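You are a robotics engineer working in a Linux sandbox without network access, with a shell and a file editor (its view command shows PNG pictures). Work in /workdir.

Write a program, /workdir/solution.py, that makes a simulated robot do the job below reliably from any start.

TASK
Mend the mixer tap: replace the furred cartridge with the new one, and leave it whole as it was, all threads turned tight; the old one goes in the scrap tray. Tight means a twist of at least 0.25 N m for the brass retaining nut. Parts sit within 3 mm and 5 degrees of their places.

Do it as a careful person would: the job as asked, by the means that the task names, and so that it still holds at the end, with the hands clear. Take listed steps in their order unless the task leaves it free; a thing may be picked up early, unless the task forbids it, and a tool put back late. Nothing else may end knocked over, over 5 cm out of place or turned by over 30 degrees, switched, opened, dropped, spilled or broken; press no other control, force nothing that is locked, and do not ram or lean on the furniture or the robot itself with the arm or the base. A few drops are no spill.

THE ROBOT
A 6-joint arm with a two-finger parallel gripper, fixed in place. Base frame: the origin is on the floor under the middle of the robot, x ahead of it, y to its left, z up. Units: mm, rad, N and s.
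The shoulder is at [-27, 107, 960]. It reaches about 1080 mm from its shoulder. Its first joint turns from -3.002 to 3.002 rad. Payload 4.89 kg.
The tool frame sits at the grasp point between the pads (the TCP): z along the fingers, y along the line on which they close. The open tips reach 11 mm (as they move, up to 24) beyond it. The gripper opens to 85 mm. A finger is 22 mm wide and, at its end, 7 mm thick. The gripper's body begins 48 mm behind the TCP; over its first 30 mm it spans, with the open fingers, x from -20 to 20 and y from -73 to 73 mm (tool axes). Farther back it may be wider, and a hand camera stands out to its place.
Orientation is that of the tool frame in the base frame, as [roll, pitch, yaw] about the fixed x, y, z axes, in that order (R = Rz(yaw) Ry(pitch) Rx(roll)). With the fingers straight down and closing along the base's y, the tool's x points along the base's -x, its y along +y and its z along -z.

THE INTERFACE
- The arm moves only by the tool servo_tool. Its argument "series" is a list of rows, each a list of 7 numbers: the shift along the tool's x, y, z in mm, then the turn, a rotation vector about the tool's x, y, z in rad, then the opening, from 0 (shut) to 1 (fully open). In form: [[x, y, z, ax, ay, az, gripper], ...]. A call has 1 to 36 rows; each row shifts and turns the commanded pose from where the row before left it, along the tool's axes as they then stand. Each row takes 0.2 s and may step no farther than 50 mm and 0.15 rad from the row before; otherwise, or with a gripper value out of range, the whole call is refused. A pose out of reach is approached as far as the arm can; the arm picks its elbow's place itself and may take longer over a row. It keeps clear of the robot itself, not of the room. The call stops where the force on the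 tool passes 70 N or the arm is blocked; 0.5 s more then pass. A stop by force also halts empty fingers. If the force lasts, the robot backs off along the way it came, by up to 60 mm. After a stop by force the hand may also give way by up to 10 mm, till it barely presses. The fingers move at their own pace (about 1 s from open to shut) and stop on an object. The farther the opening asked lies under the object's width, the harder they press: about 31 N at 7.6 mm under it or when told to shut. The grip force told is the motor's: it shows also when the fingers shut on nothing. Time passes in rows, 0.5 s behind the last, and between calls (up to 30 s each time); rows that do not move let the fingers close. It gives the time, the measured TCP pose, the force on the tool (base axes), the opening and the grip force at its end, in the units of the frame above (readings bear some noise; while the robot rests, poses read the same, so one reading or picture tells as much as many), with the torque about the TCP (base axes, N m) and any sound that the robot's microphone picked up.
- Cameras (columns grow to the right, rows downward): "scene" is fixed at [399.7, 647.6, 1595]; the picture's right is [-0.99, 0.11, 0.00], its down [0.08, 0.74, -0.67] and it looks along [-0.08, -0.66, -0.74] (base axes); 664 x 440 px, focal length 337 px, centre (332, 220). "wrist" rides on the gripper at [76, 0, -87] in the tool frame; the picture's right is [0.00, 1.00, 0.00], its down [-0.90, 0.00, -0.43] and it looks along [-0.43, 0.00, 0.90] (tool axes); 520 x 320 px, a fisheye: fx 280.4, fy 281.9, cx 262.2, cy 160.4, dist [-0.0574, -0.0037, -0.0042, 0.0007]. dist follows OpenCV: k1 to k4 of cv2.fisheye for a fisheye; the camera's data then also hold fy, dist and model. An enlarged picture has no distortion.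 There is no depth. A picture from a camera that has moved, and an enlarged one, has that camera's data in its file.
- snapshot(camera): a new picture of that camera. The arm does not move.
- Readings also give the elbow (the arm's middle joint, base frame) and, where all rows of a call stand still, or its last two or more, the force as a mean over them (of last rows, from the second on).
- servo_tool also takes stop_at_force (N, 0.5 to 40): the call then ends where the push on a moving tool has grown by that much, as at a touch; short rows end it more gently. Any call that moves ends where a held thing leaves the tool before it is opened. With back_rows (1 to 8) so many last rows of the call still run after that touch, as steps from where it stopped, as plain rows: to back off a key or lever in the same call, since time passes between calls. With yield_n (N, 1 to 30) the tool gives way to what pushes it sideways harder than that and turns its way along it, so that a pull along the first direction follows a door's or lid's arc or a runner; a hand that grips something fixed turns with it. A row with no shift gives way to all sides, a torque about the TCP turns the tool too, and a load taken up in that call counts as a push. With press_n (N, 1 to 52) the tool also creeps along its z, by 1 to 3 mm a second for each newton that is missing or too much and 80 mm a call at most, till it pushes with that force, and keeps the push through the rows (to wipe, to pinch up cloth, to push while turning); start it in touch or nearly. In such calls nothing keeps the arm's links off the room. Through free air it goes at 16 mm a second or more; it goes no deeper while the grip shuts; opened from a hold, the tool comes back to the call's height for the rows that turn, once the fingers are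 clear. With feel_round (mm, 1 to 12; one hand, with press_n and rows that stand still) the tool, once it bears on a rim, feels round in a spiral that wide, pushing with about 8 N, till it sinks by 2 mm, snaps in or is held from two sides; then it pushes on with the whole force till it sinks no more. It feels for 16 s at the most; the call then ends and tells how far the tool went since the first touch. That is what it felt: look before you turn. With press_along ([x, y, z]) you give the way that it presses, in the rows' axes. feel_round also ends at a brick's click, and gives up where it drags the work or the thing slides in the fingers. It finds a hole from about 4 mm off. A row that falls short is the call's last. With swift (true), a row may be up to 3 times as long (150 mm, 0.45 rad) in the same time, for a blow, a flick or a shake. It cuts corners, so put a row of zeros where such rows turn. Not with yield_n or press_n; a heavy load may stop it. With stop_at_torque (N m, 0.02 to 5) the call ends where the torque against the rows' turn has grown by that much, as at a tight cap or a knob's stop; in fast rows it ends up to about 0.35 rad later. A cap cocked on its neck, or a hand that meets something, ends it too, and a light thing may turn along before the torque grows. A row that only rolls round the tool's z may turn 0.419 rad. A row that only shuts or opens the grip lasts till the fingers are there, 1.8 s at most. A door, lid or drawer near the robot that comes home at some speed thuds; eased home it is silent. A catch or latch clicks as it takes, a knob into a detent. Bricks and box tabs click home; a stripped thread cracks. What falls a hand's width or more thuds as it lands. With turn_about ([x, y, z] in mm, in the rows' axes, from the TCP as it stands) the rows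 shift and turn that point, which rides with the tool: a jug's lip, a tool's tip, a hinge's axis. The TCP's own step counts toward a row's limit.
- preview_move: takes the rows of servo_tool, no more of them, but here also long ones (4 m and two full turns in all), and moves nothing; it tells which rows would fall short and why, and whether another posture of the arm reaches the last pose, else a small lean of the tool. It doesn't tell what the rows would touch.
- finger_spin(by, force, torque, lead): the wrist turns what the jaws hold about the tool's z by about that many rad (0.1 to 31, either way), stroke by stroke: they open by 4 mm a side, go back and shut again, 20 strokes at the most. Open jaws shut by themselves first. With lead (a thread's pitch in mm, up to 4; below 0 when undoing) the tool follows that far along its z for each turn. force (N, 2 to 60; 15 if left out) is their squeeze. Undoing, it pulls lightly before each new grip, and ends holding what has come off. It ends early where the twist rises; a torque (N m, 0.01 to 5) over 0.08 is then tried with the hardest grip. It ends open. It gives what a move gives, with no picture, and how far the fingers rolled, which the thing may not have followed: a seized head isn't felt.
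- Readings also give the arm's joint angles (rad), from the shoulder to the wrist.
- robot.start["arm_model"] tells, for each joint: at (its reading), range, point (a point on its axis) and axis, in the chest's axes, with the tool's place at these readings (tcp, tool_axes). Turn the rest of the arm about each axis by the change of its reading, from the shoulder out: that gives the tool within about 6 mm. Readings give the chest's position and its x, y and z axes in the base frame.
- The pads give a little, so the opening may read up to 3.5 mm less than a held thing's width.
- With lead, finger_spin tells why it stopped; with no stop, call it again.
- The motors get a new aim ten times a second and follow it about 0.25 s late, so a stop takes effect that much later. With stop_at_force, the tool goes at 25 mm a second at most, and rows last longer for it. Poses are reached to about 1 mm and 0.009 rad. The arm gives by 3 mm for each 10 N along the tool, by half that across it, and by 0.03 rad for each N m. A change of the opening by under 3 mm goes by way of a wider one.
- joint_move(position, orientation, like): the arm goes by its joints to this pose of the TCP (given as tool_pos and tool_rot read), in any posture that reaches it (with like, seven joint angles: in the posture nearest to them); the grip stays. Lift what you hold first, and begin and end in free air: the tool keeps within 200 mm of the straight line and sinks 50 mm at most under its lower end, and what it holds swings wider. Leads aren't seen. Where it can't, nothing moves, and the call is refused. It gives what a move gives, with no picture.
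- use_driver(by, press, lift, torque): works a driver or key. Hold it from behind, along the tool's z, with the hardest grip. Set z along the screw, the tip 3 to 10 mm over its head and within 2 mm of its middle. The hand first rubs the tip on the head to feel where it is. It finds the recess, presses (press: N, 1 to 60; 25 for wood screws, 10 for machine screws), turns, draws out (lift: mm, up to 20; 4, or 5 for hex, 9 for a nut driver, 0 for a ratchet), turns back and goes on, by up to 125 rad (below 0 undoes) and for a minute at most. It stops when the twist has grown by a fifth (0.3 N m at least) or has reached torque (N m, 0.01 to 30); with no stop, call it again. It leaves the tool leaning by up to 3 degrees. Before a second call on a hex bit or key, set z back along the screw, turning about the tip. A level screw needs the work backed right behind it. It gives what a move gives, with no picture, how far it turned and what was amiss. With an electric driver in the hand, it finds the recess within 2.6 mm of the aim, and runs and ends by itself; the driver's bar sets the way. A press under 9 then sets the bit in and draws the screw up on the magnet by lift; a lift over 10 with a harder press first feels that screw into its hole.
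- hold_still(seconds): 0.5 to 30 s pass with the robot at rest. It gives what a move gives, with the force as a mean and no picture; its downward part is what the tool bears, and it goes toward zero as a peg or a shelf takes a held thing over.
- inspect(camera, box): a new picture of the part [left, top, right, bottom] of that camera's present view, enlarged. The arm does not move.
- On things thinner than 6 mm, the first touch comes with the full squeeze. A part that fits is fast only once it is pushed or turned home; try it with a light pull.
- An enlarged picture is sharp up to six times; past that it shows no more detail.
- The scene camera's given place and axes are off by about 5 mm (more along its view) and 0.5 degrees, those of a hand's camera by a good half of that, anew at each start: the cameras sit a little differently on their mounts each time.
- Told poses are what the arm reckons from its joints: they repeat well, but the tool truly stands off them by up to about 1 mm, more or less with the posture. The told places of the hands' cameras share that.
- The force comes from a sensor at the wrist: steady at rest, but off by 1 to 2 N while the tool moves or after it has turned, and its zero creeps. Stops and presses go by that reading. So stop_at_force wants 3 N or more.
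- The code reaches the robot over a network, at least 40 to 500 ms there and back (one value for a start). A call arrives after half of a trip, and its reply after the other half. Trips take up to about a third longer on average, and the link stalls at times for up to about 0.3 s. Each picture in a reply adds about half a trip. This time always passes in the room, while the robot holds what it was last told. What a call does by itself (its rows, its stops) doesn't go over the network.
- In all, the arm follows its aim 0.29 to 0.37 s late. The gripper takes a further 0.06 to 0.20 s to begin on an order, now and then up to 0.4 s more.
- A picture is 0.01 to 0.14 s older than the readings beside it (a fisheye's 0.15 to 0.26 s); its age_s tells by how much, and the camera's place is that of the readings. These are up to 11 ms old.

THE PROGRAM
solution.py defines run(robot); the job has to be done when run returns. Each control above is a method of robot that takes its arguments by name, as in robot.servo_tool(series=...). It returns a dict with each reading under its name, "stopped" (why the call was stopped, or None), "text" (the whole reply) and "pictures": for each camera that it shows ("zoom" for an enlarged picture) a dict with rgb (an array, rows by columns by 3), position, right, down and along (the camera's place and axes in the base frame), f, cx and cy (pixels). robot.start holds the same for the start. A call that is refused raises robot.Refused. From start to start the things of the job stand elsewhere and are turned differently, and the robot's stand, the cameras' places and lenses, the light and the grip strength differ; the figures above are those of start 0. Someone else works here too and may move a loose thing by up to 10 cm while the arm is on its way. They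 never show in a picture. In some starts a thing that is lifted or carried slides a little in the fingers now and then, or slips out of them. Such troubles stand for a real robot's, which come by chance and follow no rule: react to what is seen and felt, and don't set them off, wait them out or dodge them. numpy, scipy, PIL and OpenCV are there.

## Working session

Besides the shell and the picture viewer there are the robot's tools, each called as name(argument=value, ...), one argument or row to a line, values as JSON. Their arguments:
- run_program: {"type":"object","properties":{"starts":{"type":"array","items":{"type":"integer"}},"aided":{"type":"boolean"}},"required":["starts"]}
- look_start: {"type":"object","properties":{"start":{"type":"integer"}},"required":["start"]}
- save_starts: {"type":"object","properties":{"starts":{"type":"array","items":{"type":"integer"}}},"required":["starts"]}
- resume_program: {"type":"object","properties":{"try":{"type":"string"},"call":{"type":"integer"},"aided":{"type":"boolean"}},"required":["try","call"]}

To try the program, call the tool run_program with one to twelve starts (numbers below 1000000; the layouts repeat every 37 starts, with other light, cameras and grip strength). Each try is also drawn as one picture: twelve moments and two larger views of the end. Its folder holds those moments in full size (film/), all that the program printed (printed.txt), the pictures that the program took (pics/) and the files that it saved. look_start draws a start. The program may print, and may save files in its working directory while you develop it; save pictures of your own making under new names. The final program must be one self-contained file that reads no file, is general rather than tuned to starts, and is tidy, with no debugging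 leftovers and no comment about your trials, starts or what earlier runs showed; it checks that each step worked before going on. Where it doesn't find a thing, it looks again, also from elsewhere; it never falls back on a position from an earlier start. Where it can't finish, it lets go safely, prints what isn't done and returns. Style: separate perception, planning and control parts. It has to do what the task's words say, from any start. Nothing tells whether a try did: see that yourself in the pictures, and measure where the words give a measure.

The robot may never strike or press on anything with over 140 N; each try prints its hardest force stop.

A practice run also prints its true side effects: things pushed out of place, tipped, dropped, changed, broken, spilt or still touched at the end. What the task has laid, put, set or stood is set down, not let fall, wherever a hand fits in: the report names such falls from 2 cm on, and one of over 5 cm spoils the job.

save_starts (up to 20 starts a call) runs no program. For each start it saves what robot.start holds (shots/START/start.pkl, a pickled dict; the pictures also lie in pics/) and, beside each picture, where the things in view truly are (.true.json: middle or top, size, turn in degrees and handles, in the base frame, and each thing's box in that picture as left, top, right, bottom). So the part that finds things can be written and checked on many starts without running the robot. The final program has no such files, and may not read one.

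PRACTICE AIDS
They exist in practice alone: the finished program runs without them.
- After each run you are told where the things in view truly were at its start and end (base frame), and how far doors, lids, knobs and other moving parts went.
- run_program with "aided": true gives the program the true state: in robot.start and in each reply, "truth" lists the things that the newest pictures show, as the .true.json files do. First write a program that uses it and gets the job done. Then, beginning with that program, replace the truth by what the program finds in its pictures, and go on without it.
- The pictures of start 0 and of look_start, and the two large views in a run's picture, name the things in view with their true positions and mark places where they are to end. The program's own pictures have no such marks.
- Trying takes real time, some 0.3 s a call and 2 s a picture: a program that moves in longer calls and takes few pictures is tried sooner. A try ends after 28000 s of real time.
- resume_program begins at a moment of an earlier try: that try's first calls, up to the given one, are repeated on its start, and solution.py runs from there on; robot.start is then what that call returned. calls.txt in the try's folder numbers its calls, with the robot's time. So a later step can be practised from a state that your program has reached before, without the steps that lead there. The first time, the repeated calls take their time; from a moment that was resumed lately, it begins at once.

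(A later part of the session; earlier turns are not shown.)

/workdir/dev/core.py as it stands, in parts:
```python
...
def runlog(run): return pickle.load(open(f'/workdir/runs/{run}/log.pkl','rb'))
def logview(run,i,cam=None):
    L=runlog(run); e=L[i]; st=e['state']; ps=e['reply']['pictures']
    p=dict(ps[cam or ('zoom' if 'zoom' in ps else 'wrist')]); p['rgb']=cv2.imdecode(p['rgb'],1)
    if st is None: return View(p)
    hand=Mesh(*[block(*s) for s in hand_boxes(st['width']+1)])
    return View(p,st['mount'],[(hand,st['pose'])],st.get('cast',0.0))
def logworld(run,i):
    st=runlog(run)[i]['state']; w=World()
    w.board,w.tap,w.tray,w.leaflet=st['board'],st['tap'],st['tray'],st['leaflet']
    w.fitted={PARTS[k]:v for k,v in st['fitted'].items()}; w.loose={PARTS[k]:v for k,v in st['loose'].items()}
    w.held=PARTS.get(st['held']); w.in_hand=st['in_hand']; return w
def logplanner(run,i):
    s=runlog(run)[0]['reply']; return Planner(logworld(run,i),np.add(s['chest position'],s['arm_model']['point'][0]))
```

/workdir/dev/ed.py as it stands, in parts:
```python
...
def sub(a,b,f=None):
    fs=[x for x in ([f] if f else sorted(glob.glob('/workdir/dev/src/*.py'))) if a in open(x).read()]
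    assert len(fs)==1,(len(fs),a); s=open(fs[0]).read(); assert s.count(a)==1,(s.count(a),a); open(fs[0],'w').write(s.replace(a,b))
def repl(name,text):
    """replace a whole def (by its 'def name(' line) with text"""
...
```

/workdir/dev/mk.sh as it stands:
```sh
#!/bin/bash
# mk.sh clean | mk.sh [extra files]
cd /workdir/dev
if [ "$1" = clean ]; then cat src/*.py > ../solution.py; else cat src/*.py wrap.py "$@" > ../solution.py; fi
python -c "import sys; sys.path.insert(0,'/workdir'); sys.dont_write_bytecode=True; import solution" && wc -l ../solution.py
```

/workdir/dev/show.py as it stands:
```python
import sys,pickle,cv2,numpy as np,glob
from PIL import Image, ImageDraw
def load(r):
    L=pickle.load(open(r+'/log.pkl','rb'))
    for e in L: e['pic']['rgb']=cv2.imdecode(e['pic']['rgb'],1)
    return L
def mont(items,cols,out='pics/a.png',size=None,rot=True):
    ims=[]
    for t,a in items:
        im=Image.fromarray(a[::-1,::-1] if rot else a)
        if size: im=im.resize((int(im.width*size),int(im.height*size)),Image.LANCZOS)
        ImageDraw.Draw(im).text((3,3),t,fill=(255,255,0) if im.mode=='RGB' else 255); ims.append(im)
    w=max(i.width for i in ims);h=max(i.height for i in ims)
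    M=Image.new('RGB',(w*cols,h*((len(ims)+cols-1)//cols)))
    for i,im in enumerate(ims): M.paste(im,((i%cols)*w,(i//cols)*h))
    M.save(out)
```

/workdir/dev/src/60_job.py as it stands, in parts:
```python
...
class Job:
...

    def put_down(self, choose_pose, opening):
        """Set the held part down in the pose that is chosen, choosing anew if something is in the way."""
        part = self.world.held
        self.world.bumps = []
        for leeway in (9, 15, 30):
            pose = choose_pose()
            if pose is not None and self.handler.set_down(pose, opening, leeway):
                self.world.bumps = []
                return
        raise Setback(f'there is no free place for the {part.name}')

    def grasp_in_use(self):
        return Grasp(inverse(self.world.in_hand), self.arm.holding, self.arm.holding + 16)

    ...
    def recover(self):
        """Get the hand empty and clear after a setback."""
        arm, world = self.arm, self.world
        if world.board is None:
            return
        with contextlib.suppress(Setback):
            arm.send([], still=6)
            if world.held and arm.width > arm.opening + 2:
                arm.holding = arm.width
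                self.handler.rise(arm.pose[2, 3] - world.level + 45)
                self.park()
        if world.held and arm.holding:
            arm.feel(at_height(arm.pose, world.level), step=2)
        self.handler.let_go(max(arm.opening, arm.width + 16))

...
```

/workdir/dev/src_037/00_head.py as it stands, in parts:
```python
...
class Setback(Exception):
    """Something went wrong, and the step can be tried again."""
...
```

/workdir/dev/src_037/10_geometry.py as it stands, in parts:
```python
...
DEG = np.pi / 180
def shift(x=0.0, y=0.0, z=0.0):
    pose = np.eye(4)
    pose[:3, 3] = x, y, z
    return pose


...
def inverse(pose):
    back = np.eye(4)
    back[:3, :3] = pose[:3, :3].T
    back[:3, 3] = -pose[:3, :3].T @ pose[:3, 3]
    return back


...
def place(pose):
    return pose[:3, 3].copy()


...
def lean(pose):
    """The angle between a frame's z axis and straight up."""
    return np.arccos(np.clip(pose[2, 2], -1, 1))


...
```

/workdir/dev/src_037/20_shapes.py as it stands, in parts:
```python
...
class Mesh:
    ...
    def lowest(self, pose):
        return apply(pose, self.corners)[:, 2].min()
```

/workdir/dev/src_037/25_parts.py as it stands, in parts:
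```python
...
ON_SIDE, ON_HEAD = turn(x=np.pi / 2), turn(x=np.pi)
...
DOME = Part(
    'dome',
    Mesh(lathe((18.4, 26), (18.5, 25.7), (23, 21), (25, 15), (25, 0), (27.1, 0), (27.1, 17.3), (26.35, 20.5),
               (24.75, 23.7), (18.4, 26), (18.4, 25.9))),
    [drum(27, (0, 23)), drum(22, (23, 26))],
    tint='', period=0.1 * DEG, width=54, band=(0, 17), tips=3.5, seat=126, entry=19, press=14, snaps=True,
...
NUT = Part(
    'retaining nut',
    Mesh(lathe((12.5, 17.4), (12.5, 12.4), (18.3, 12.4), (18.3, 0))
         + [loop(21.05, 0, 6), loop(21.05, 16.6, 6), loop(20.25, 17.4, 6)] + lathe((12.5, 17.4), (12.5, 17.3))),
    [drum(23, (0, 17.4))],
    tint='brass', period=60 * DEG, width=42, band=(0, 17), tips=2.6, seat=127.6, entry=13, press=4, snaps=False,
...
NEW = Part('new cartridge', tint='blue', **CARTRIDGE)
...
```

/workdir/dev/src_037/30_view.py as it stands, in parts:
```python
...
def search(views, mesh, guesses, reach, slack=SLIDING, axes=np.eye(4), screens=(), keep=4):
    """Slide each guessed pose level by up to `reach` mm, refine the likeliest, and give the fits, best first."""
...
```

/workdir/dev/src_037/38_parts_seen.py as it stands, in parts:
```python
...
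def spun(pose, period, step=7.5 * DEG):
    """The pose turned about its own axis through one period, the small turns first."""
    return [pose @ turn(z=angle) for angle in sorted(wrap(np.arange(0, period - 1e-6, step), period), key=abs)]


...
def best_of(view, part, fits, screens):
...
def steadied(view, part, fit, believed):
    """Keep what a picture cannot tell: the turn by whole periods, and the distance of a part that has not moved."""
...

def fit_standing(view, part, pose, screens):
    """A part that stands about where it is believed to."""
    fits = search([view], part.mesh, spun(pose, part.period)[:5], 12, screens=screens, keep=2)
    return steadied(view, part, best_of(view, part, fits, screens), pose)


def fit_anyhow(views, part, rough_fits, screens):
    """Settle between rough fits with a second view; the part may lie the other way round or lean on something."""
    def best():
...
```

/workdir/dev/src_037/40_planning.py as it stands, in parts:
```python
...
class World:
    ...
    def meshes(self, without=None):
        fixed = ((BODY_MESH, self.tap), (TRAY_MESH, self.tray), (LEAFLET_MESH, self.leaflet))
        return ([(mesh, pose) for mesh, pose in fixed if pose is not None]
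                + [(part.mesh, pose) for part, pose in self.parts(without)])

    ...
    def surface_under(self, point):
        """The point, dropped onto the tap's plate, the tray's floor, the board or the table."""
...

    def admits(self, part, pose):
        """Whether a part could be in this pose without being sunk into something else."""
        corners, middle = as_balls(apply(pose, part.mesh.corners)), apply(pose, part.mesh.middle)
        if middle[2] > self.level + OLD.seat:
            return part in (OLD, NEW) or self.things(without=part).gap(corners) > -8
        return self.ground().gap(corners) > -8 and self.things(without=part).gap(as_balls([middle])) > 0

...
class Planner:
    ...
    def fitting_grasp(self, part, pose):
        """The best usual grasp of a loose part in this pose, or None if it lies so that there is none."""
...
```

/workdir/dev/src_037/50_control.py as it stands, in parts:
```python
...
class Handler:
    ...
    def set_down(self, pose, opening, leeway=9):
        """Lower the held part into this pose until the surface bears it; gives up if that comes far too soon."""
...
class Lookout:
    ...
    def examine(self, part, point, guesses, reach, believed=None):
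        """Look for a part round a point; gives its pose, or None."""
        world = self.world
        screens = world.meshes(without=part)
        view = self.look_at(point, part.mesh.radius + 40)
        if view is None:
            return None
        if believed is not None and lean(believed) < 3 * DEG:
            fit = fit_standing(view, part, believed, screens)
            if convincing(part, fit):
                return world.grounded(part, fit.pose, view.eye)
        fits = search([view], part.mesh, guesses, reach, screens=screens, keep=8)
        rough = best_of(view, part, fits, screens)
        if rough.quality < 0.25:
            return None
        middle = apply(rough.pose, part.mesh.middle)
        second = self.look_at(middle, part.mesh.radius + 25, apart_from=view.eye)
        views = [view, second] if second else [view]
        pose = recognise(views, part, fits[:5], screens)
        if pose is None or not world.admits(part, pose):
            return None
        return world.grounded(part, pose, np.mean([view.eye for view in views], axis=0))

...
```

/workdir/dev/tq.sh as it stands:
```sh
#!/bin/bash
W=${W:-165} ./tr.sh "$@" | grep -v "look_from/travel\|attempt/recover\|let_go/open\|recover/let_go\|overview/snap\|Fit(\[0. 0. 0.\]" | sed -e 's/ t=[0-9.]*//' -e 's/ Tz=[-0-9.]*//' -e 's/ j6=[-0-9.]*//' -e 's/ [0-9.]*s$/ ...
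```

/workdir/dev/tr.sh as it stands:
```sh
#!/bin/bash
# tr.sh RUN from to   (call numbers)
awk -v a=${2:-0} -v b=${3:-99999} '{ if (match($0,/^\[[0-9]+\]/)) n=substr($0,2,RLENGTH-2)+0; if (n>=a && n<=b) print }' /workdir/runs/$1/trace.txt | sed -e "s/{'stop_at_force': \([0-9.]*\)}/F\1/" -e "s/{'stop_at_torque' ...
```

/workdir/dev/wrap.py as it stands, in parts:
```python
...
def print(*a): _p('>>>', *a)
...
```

```bash
cd /workdir/dev; f() { sed -e 's/, / /g' -e 's/  */ /g' -e 's/ t=[0-9.]*//' -e 's/ Tz=[-0-9.]*//' -e 's/ j6=[-0-9.]*//' | cut -c1-135; }; for s in 10 17; do n=$(grep -n "^DROP" ../runs/037_start$s/trace.txt | tail -1 | cut -d: -f1); echo "== $s"; sed -n "$((n-1)),$((n+40))p" ../runs/037_start$s/trace.txt | grep -v "look_from/travel\|recover\|let_go/open\|close_on/travel\|settle" | head -13 | f; done
```

```text
== 10
[253] set_down/travel n7 p=[707.0 -346.4 953.7] F=[0.2 0.3 -0.5] w=34.0 thud DROP: the held thing left the tool 
DROP new cartridge
[257] look_at/close_up inspect
 TRUE new cartridge [707.0 -348.0 789.0] -136.0 0 [749.0 829.0]
 * fit_standing new cartridge -> Fit([0. 0. 0.] b[ 830.9 372.9 -749.9] h44.8 l0.0 q=0.00/0.00 seen=0) 0.1s
[259] look_at/close_up inspect
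 * fit_anyhow new cartridge -> Fit([ 707. -348.1 750.8] b[ 84.1 121.3 0.9] h178.7 l0.3 q=0.84/0.80 seen=880) 2.7s
 * examine new cartridge -> [ 707.4 -348.5 750. ] b[ 83.5 121.3 0.1] h178.7 l0.3 4.1s
 * fitting_grasp new cartridge -> None 0.1s
 * regrasp new cartridge -> None 7.8s
>>> Setback (fit the new cartridge): the new cartridge lies where the hand cannot get at it.
[264] look_at/close_up inspect
 * fit_standing new cartridge -> Fit([ 707.3 -348.4 750. ] b[ 83.7 121.2 0.1] h178.3 l0.3 q=0.80/0.77 seen=446) 0.3s
== 17
[316] bring/pick n6 p=[629.1 -281.8 791.5] F=[-0.2 0.3 0.0] w=42.1 DROP: the held thing left the tool 
DROP limiter ring
>>> Setback (fit the limiter ring): the part has slipped from the fingers.
[322] look_at/close_up inspect
 TRUE heat limiter ring [630.0 -282.0 754.0] -135.0 0 [749.0 760.0]
 * fit_standing limiter ring -> Fit([ 623.5 -276.2 766.7] b[ 94.1 129.2 17.8] h-0.1 l0.0 q=0.44/0.38 seen=228) 0.1s
 * examine limiter ring -> [ 623.5 -276.2 766.7] b[ 94.1 129.2 17.8] h-0.1 l0.0 0.2s
 * fitting_grasp limiter ring -> Grasp([ 0. 0. 25.] z[0.0 -0.0 -1.0] y[0.0 -1.0 0.0] 48) 0.3s
[325] close_on/feel n11 {'stop_at_force': 5} p=[623.7 -276.1 793.3] F=[-0.1 0.2 -0.1] w=48.2 
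[327] close_on/grip n1 p=[623.7 -276.5 792.0] F=[-0.1 0.0 0.3] w=17.3 
>>> Setback (fit the limiter ring): the fingers closed to 17 mm on a part of 32 mm.
[333] look_at/close_up inspect
 * fit_standing limiter ring -> Fit([ 623. -276.1 766.5] b[ 94.5 129.4 17.6] h6.6 l0.0 q=0.44/0.40 seen=228) 0.2s
```

```bash
cd /workdir/dev; W=125 ./tq.sh 037_start10 236 253 | grep -v "settle\|\] look" | tail -22; OMP_NUM_THREADS=1 python - <<'E'
from core import *
P=logplanner('037_start10',260); w=P.world; print({p.name:place(inverse(w.board)@v).round() for p,v in w.loose.items()}); print(P.fitting_grasp(NEW,w.loose[NEW]) is not None)
E
```

```text
 * examine furred cartridge -> [ 725.3 -471.2 753.9] b[-15.6 195.6 4. ] h-2.1 l0.1
>>> Done: put the furred cartridge in the scrap tray.
 * fit_standing new cartridge -> Fit([ 706.3 -347.1 749.9] b[ 85.3 121. 0. ] h-4.8 l0.1 q=0.77/0.74 seen=446)
 * examine new cartridge -> [ 706.3 -347.1 749.9] b[ 85.3 121. 0. ] h-4.8 l0.1
 * fitting_grasp new cartridge -> Grasp([ 0. 0. 53.5] z[0.0 -0.0 -1.0] y[0.0 -1.0 0.0] 51)
[241] close_on/travel n4 p=[706.2 -346.9 858.4] F=[0.2 -0.2 0.2] w=51.1 
[242] close_on/feel n11 F5 p=[706.3 -347.1 804.4] F=[0.0 -0.2 -0.4] w=51.1 
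[244] close_on/grip n1 p=[706.3 -346.9 803.6] F=[-0.6 0.3 0.1] w=34.7 
[245] bring/pick n4 p=[706.4 -347.0 822.7] F=[-0.1 -0.2 -0.9] w=44.8 DROP: the held thing left the 
DROP new cartridge
>>> Setback (fit the new cartridge): the part has slipped from the fingers.
[247] recover/rise n3 p=[706.0 -346.7 867.0] F=[0.1 0.1 -1.2] w=23.9 
 * fitting_grasp new cartridge -> Grasp([ 0. 0. 53.5] z[0.0 -0.0 -1.0] y[0.0 -1.0 0.0] 51)
[248] set_down/travel n2 p=[706.2 -346.8 904.1] F=[-0.4 0.3 -1.6] w=23.9 
[249] set_down/travel n2 p=[707.2 -346.7 903.8] F=[-0.4 0.4 -1.5] w=23.9 
[250] set_down/travel n4 p=[707.2 -345.6 853.3] F=[-0.4 0.0 -1.0] w=23.9 
[251] set_down/feel n9 F5 p=[707.3 -346.2 822.5] F=[0.8 0.2 0.6] w=23.9 STOP8
[252] put_down/set_down n3 p=[707.5 -347.0 853.8] F=[0.6 0.9 -1.3] w=23.9 
 * fitting_grasp new cartridge -> None
 * fitting_grasp new cartridge -> Grasp([ 0. 0. 53.5] z[0.0 -0.0 -1.0] y[0.0 -1.0 0.0] 51)
[253] set_down/travel n7 p=[707.0 -346.4 953.7] F=[0.2 0.3 -0.5] w=34.0 thud DROP: the held thing l
DROP new cartridge
{'lever': array([  66., -120.,    0.]), 'limiter ring': array([ 82., 209.,   0.]), 'dome': array([  75., -210.,    0.]), 'retaining nut': array([  5., 102.,   0.]), 'furred cartridge': array([-16., 196.,   4.]), 'new cartridge': array([ 84., 121.,   0.])}
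True
```

```bash
cd /workdir/dev; python - <<'E'
from ed import *
repl('put_down','''
    def put_down(self, choose_pose, opening):
        """Set the held part down in the pose that is chosen, choosing anew if something is in the way."""
        part = self.world.held
        try:
            for leeway in (9, 15, 30):
                pose = choose_pose()
                if pose is not None and self.handler.set_down(pose, opening, leeway):
                    return
        finally:
            self.world.bumps = []
        raise Setback(f'there is no free place for the {part.name}')
''')
sub('''        if world.board is None:
            return
        with contextlib''','''        if world.board is None:
            return
        world.bumps = []
        with contextlib''')
sub('''    def admits(self, part, pose):
''','''    def stands(self, part, pose):
        """Whether a part in this pose is upright with its foot on a surface."""
        return lean(pose) < 3 * DEG and abs(part.mesh.lowest(pose) - self.surface_under(place(pose))[2]) < 2.5

    def admits(self, part, pose):
''')
sub("if believed is not None and lean(believed) < 3 * DEG:","if believed is not None and world.stands(part, believed) and not world.misses:")
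E
grep -h "^DROP\|fit_held retaining\|examine retaining\|check_tap new\|way in\|TRUE brass\|fitting_grasp retaining" ../runs/037_start3/trace.txt | sed -n '/check_tap new/,$p' | sed -e 's/, / /g' -e 's/  */ /g' -e 's/retaining nut//' | uniq | grep -B4 "way in" | cut -c1-120; grep -A1 "^DROP" -B1 ../runs/037_start6/trace.txt | head -1 | cut -c1-140; grep "TRUE tap lever" ../runs/037_start6/trace.txt | tail -2
```

```text
 TRUE brass  [781.0 -253.0 898.0] 56.0 180 [889.0 906.0]
 * fit_held  -> Fit([ 781.4 -254.6 888.9] b[ -2.1 2. 139.9] h131.0 l0.4 q=0.68/0.65 seen=361) 1.0s
 TRUE brass  [781.0 -253.0 898.0] 63.0 180 [889.0 907.0]
 * fit_held  -> Fit([ 781.3 -254.6 889.1] b[ -2.1 2.1 140.1] h137.4 l0.7 q=0.69/0.65 seen=361) 1.3s
>>> Setback (fit the ): the retaining nut does not find its way in.
--
 TRUE brass  [781.0 -252.0 898.0] -3.0 180 [889.0 906.0]
 * fit_held  -> Fit([ 781.4 -253.5 889.9] b[ -1.5 1.2 140.9] h71.5 l0.5 q=0.70/0.66 seen=374) 1.0s
 TRUE brass  [781.0 -252.0 898.0] 2.0 180 [889.0 906.0]
 * fit_held  -> Fit([ 781.3 -253.5 889.7] b[ -1.3 1.2 140.7] h76.9 l0.5 q=0.67/0.65 seen=371) 1.2s
>>> Setback (fit the ): the retaining nut does not find its way in.
[41] lift_off/take_off n9  t=91.9 p=[779.2, 225.7, 982.0] F=[-0.6, 0.7, -1.1] Tz=-0.02 w=59.2 j6=0.122  DROP: the held thing left the tool 
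     TRUE tap lever [-26.0, 199.0, 65.0] 35.0 90 [32.0, 99.0]
     TRUE tap lever [-26.0, 199.0, 65.0] 34.0 90 [32.0, 99.0]
```

```bash
cd /workdir/dev; python - <<'E'
from ed import *
repl('fit_standing','''
def fit_standing(view, part, pose, screens):
    """A part that stands about where it is believed to. The nut has the same outline on its head."""
    ways_up = [pose, pose @ shift(z=2 * part.mesh.middle[2]) @ ON_HEAD] if part is NUT else [pose]
    fits = [fit for way_up in ways_up
            for fit in search([view], part.mesh, spun(way_up, part.period)[:5], 12, screens=screens, keep=2)]
    return steadied(view, part, best_of(view, part, fits, screens), pose)
''')
E
cat > nutchk.py <<'E'
from core import *
import collections
C=collections.Counter()
for r in sys.argv[1:]:
    L=runlog(r); tilt=0
    for i,e in enumerate(L):
        for t in e['reply'].get('truth') or []:
            if t['name']=='brass retaining nut' and 'centre' in t: tilt=t['tilt']
        for f in e.get('fits',[]):
            if f[1]=='retaining nut' and f[3]>0.5 and f[0] in('fit_standing','fit_anyhow'):
                if f[0]=='fit_anyhow': C['anyhow',round(tilt/90),round(lean(f[2])/DEG/90)]+=1; continue
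                g=fit_standing(logview(r,i),NUT,f[2],logworld(r,i).meshes(without=NUT))
                C['standing',round(tilt/90),round(lean(g.pose)/DEG/90)]+=1
                if tilt>20 or lean(g.pose)>1: print(r,i,'true tilt',tilt,'old q %.2f new q %.2f lean %.0f'%(f[3],g.quality,lean(g.pose)/DEG),'z %.1f'%f[2][2,3])
print(dict(C))
E
OMP_NUM_THREADS=1 python nutchk.py $(cd ../runs; ls -d 029_* 030_* 037_* 035_*)
```

```text
037_start3 310 true tilt 180 old q 0.61 new q 0.86 lean 180 z 749.3
037_start3 314 true tilt 180 old q 0.60 new q 0.87 lean 180 z 749.1
037_start3 417 true tilt 180 old q 0.61 new q 0.85 lean 180 z 749.1
037_start3 421 true tilt 180 old q 0.61 new q 0.87 lean 180 z 749.1
037_start3 512 true tilt 180 old q 0.59 new q 0.86 lean 180 z 749.2
037_start3 516 true tilt 180 old q 0.59 new q 0.87 lean 180 z 749.1
{('standing', 0, 0): 78, ('anyhow', 0, 0): 17, ('anyhow', 2, 2): 14, ('anyhow', 1, 1): 8, ('anyhow', 2, 0): 1, ('standing', 2, 2): 6}
```

```bash
cd /workdir/dev; python - <<'E'
from ed import *
sub("The nut has the same outline on its head.","The nut and the dome look much the same on their heads.")
sub("@ ON_HEAD] if part is NUT else [pose]","@ ON_HEAD] if part in (NUT, DOME) else [pose]")
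E
sed -e "s/brass retaining nut/chrome dome cover/; s/'retaining nut'/'dome'/; s/NUT/DOME/g" nutchk.py > domechk.py; OMP_NUM_THREADS=1 python domechk.py $(cd ../runs; ls -d 029_* 030_* 037_* 035_*); awk 'length>120{print FILENAME":"FNR": "$0}' src/*.py; cp -r src src_038; ./mk.sh drops.py
```

```text
{('standing', 0, 0): 82, ('anyhow', 0, 0): 24, ('anyhow', 0, 2): 6, ('anyhow', 2, 2): 5, ('anyhow', 1, 1): 1, ('anyhow', 0, 1): 4}
2357 ../solution.py
```

run_program(
  starts=[3,10,17,4,9,16,22,31],
  aided=true,
)

```text
start 3: the program ran to its end; ended at 1133 s after 545 calls; force stops 0; side effects: mixer worn was dropped, not set down; picture: runs/038_start3/film.png
truly, at the start (base frame, mm): new cartridge middle [711.0, -326.0, 789.0], turned -99.0 degrees; chrome dome cover middle [781.0, -251.0, 888.0], turned -135.0 degrees; tap lever middle [763.0, -233.0, 923.0], turned -135.0 degrees; scrap tray top [591.0, -360.0, 753.0], turned -133.0 degrees; scrap tray middle [591.0, -360.0, 764.0], turned -133.0 degrees
truly, at the end (base frame, mm): chrome dome cover middle [781.0, -251.0, 888.0], turned -11.0 degrees; tap lever middle [763.0, -233.0, 923.0], turned -135.0 degrees; furred cartridge middle [590.0, -360.0, 793.0], turned -135.0 degrees; scrap tray top [590.0, -360.0, 753.0], turned -133.0 degrees; scrap tray middle [590.0, -360.0, 764.0], turned -133.0 degrees; mixer tap body middle [764.0, -234.0, 812.0], turned -135.0 degrees; tap repair work board middle [764.0, -233.0, 744.0], turned -135.0 degrees; mixer tap leaflet middle [993.0, -318.0, 873.0], turned -137.0 degrees
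The nut was tightened to 0.55 N m.
calls 546 cpu 134

start 10: the program ran to its end; ended at 1264 s after 597 calls; force stops 0; side effects: mixer worn was dropped, not set down; mixer lever was dropped, not set down; mixer nut was dropped, not set down; picture: runs/038_start10/film.png
truly, at the start (base frame, mm): new cartridge middle [703.0, -201.0, 758.0], turned 42.0 degrees; chrome dome cover middle [852.0, -321.0, 888.0], turned -135.0 degrees; tap lever middle [834.0, -303.0, 923.0], turned -135.0 degrees; scrap tray top [725.0, -470.0, 753.0], turned -135.0 degrees
truly, at the end (base frame, mm): chrome dome cover middle [852.0, -322.0, 888.0], turned 16.0 degrees; tap lever middle [834.0, -304.0, 923.0], turned -136.0 degrees; furred cartridge middle [722.0, -474.0, 793.0], turned 167.0 degrees; scrap tray top [723.0, -473.0, 753.0], turned -136.0 degrees; scrap tray middle [723.0, -473.0, 764.0], turned -136.0 degrees; mixer tap body middle [835.0, -306.0, 812.0], turned -135.0 degrees; tap repair work board middle [834.0, -304.0, 744.0], turned -135.0 degrees; mixer tap leaflet middle [1048.0, -532.0, 873.0], turned -134.0 degrees
The nut was tightened to 0.47 N m.
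calls 598 cpu 165

start 17: the program ran to its end; ended at 702 s after 353 calls; force stops 0; side effects: mixer worn was dropped, not set down; picture: runs/038_start17/film.png
truly, at the start (base frame, mm): new cartridge middle [707.0, -325.0, 789.0], turned -62.0 degrees; chrome dome cover middle [781.0, -251.0, 888.0], turned -135.0 degrees; tap lever middle [763.0, -233.0, 923.0], turned -135.0 degrees; scrap tray top [654.0, -399.0, 753.0], turned -135.0 degrees; mixer tap body middle [765.0, -234.0, 812.0], turned -135.0 degrees
truly, at the end (base frame, mm): chrome dome cover middle [782.0, -251.0, 888.0], turned -135.0 degrees; tap lever middle [764.0, -233.0, 923.0], turned -135.0 degrees; furred cartridge middle [655.0, -400.0, 793.0], turned -134.0 degrees; scrap tray top [654.0, -400.0, 753.0], turned -135.0 degrees; scrap tray middle [654.0, -400.0, 764.0], turned -135.0 degrees; mixer tap body middle [765.0, -235.0, 812.0], turned -135.0 degrees; mixer tap leaflet middle [928.0, -429.0, 873.0], turned -127.0 degrees; tap repair work board middle [764.0, -233.0, 744.0], turned -135.0 degrees
The nut was tightened to 0.45 N m.
calls 354 cpu 50

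start 4: the program ran to its end; ended at 1021 s after 501 calls; force stops 0; side effects: none; picture: runs/038_start4/film.png
truly, at the start (base frame, mm): new cartridge middle [562.0, -284.0, 758.0], turned 50.0 degrees; chrome dome cover middle [817.0, -286.0, 888.0], turned -135.0 degrees; tap lever middle [799.0, -268.0, 923.0], turned -135.0 degrees; scrap tray top [690.0, -435.0, 753.0], turned -135.0 degrees
truly, at the end (base frame, mm): chrome dome cover middle [817.0, -285.0, 888.0], turned -105.0 degrees; tap lever middle [799.0, -267.0, 923.0], turned -136.0 degrees; furred cartridge middle [689.0, -433.0, 793.0], turned -135.0 degrees; scrap tray top [690.0, -434.0, 753.0], turned -135.0 degrees; scrap tray middle [690.0, -434.0, 764.0], turned -135.0 degrees; mixer tap leaflet middle [914.0, -497.0, 873.0], turned -130.0 degrees; mixer tap body middle [801.0, -268.0, 812.0], turned -135.0 degrees; tap repair work board middle [799.0, -268.0, 744.0], turned -135.0 degrees
The nut was tightened to 0.51 N m.
calls 502 cpu 148

start 9: the program ran to its end; ended at 1018 s after 492 calls; force stops 0; side effects: none; picture: runs/038_start9/film.png
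truly, at the start (base frame, mm): new cartridge middle [578.0, -365.0, 789.0], turned -17.0 degrees; chrome dome cover middle [781.0, -321.0, 888.0], turned -135.0 degrees; tap lever middle [763.0, -303.0, 923.0], turned -135.0 degrees; scrap tray top [654.0, -470.0, 753.0], turned -135.0 degrees
truly, at the end (base frame, mm): chrome dome cover middle [783.0, -323.0, 888.0], turned -108.0 degrees; tap lever middle [765.0, -305.0, 923.0], turned -135.0 degrees; furred cartridge middle [655.0, -470.0, 793.0], turned -136.0 degrees; scrap tray top [655.0, -471.0, 753.0], turned -135.0 degrees; scrap tray middle [655.0, -471.0, 764.0], turned -135.0 degrees; mixer tap body middle [766.0, -306.0, 812.0], turned -135.0 degrees; tap repair work board middle [765.0, -304.0, 744.0], turned -135.0 degrees; mixer tap leaflet middle [947.0, -568.0, 873.0], turned -140.0 degrees
The nut was tightened to 0.60 N m.
calls 493 cpu 88

start 16: the program ran to its end; ended at 202 s after 109 calls; force stops 0; side effects: mixer cartridge on the floor; picture: runs/038_start16/film.png
truly, at the start (base frame, mm): new cartridge middle [651.0, 213.0, 757.0], turned 95.0 degrees; chrome dome cover middle [830.0, 375.0, 888.0], turned -90.0 degrees; tap lever middle [804.0, 375.0, 923.0], turned -90.0 degrees; scrap tray top [845.0, 180.0, 753.0], turned -90.0 degrees
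truly, at the end (base frame, mm): chrome dome cover middle [830.0, 375.0, 888.0], turned -90.0 degrees; tap lever middle [804.0, 375.0, 923.0], turned -90.0 degrees; scrap tray top [845.0, 180.0, 753.0], turned -90.0 degrees; scrap tray middle [845.0, 180.0, 764.0], turned -90.0 degrees; mixer tap body middle [806.0, 375.0, 812.0], turned -90.0 degrees; mixer tap leaflet middle [1124.0, 390.0, 873.0], turned -99.0 degrees; tap repair work board middle [805.0, 375.0, 744.0], turned -90.0 degrees
Stopped: the new cartridge is nowhere to be seen. Not done: stand the new cartridge ready; take off the lever; take off the limiter ring; take off the dome; take off the retaining nut; put the furred cartridge in the scrap tray; fit the new cartridge; fit the retaining nut; fit the dome; fit the limiter ring; fit the lever; see that the furred cartridge is still in the tray.
calls 110 cpu 43

start 22: the program ran to its end; ended at 417 s after 177 calls; force stops 0; side effects: mixer dome on the floor; picture: runs/038_start22/film.png
truly, at the start (base frame, mm): new cartridge middle [602.0, -436.0, 789.0], turned -115.0 degrees; chrome dome cover middle [781.0, -392.0, 888.0], turned -135.0 degrees; tap lever middle [763.0, -374.0, 923.0], turned -135.0 degrees; scrap tray top [693.0, -508.0, 753.0], turned -46.0 degrees
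truly, at the end (base frame, mm): new cartridge middle [602.0, -436.0, 789.0], turned -115.0 degrees; heat limiter ring middle [881.0, -226.0, 754.0], turned -136.0 degrees; brass retaining nut middle [781.0, -392.0, 885.0], turned -135.0 degrees; tap lever middle [845.0, -261.0, 770.0], turned -135.0 degrees; scrap tray top [693.0, -508.0, 753.0], turned -46.0 degrees; mixer tap leaflet middle [947.0, -548.0, 873.0], turned -128.0 degrees; scrap tray middle [693.0, -508.0, 764.0], turned -46.0 degrees; mixer tap body middle [765.0, -376.0, 812.0], turned -135.0 degrees; tap repair work board middle [764.0, -375.0, 744.0], turned -135.0 degrees
Stopped: the dome is nowhere to be seen. Not done: take off the dome; take off the retaining nut; put the furred cartridge in the scrap tray; fit the new cartridge; fit the retaining nut; fit the dome; fit the limiter ring; fit the lever; see that the furred cartridge is still in the tray.
calls 178 cpu 160

start 31: the program ran to its end; ended at 1030 s after 500 calls; force stops 0; side effects: none; picture: runs/038_start31/film.png
truly, at the start (base frame, mm): new cartridge middle [695.0, -329.0, 789.0], turned 120.0 degrees; chrome dome cover middle [852.0, -322.0, 888.0], turned -135.0 degrees; tap lever middle [834.0, -304.0, 923.0], turned -135.0 degrees; scrap tray top [764.0, -440.0, 753.0], turned 115.0 degrees
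truly, at the end (base frame, mm): chrome dome cover middle [854.0, -323.0, 888.0], turned -149.0 degrees; tap lever middle [836.0, -305.0, 923.0], turned -135.0 degrees; furred cartridge middle [764.0, -440.0, 793.0], turned -134.0 degrees; scrap tray top [764.0, -441.0, 753.0], turned 115.0 degrees; scrap tray middle [764.0, -441.0, 764.0], turned 115.0 degrees; mixer tap body middle [837.0, -307.0, 812.0], turned -135.0 degrees; tap repair work board middle [835.0, -305.0, 744.0], turned -135.0 degrees; mixer tap leaflet middle [1047.0, -529.0, 873.0], turned -136.0 degrees
The nut was tightened to 0.44 N m.
calls 501 cpu 129
```

```bash
cd /workdir/dev; cat mk.sh; ./mk.sh clean; wc /workdir/solution.py; ls src; grep -B1 ^DROP ../runs/038_start16/trace.txt | cut -c1-200; grep -B1 ^DROP ../runs/038_start22/trace.txt | cut -c1-200
```

```text
#!/bin/bash
# mk.sh clean | mk.sh [extra files]
cd /workdir/dev
if [ "$1" = clean ]; then cat src/*.py > ../solution.py; else cat src/*.py wrap.py "$@" > ../solution.py; fi
python -c "import sys; sys.path.insert(0,'/workdir'); sys.dont_write_bytecode=True; import solution" && wc -l ../solution.py
2269 ../solution.py
  2269  12544 107338 /workdir/solution.py
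00_head.py
10_geometry.py
20_shapes.py
25_parts.py
30_view.py
35_scene.py
38_parts_seen.py
40_planning.py
50_control.py
60_job.py
[42] set_down/travel n19  t=83.0 p=[753.3, 208.4, 894.9] F=[-2.3, 1.7, -1.2] Tz=0.05 w=45.2 j6=0.503 thud DROP: the held thing left the tool 
DROP new cartridge
--
[56] set_down/travel n5  t=112.8 p=[759.9, 163.4, 885.8] F=[0.4, 0.3, 0.1] Tz=-0.01 w=44.8 j6=-1.995 thud DROP: the held thing left the tool 
DROP new cartridge
[42] set_down/travel n10  t=84.3 p=[856.3, -282.4, 971.4] F=[-0.1, 0.0, -0.3] Tz=0.01 w=59.3 j6=0.284 thud DROP: the held thing left the tool 
DROP lever
--
[58] set_down/travel n12  t=116.9 p=[893.4, -205.9, 942.6] F=[-0.3, -0.2, 0.0] Tz=-0.02 w=42.2 j6=0.386 thud DROP: the held thing left the tool 
DROP limiter ring
--
[76] set_down/travel n8  t=150.4 p=[841.7, -251.0, 959.5] F=[-0.1, -0.6, 0.5] Tz=-0.02 w=64.2 j6=0.311 thud DROP: the held thing left the tool 
DROP dome
```

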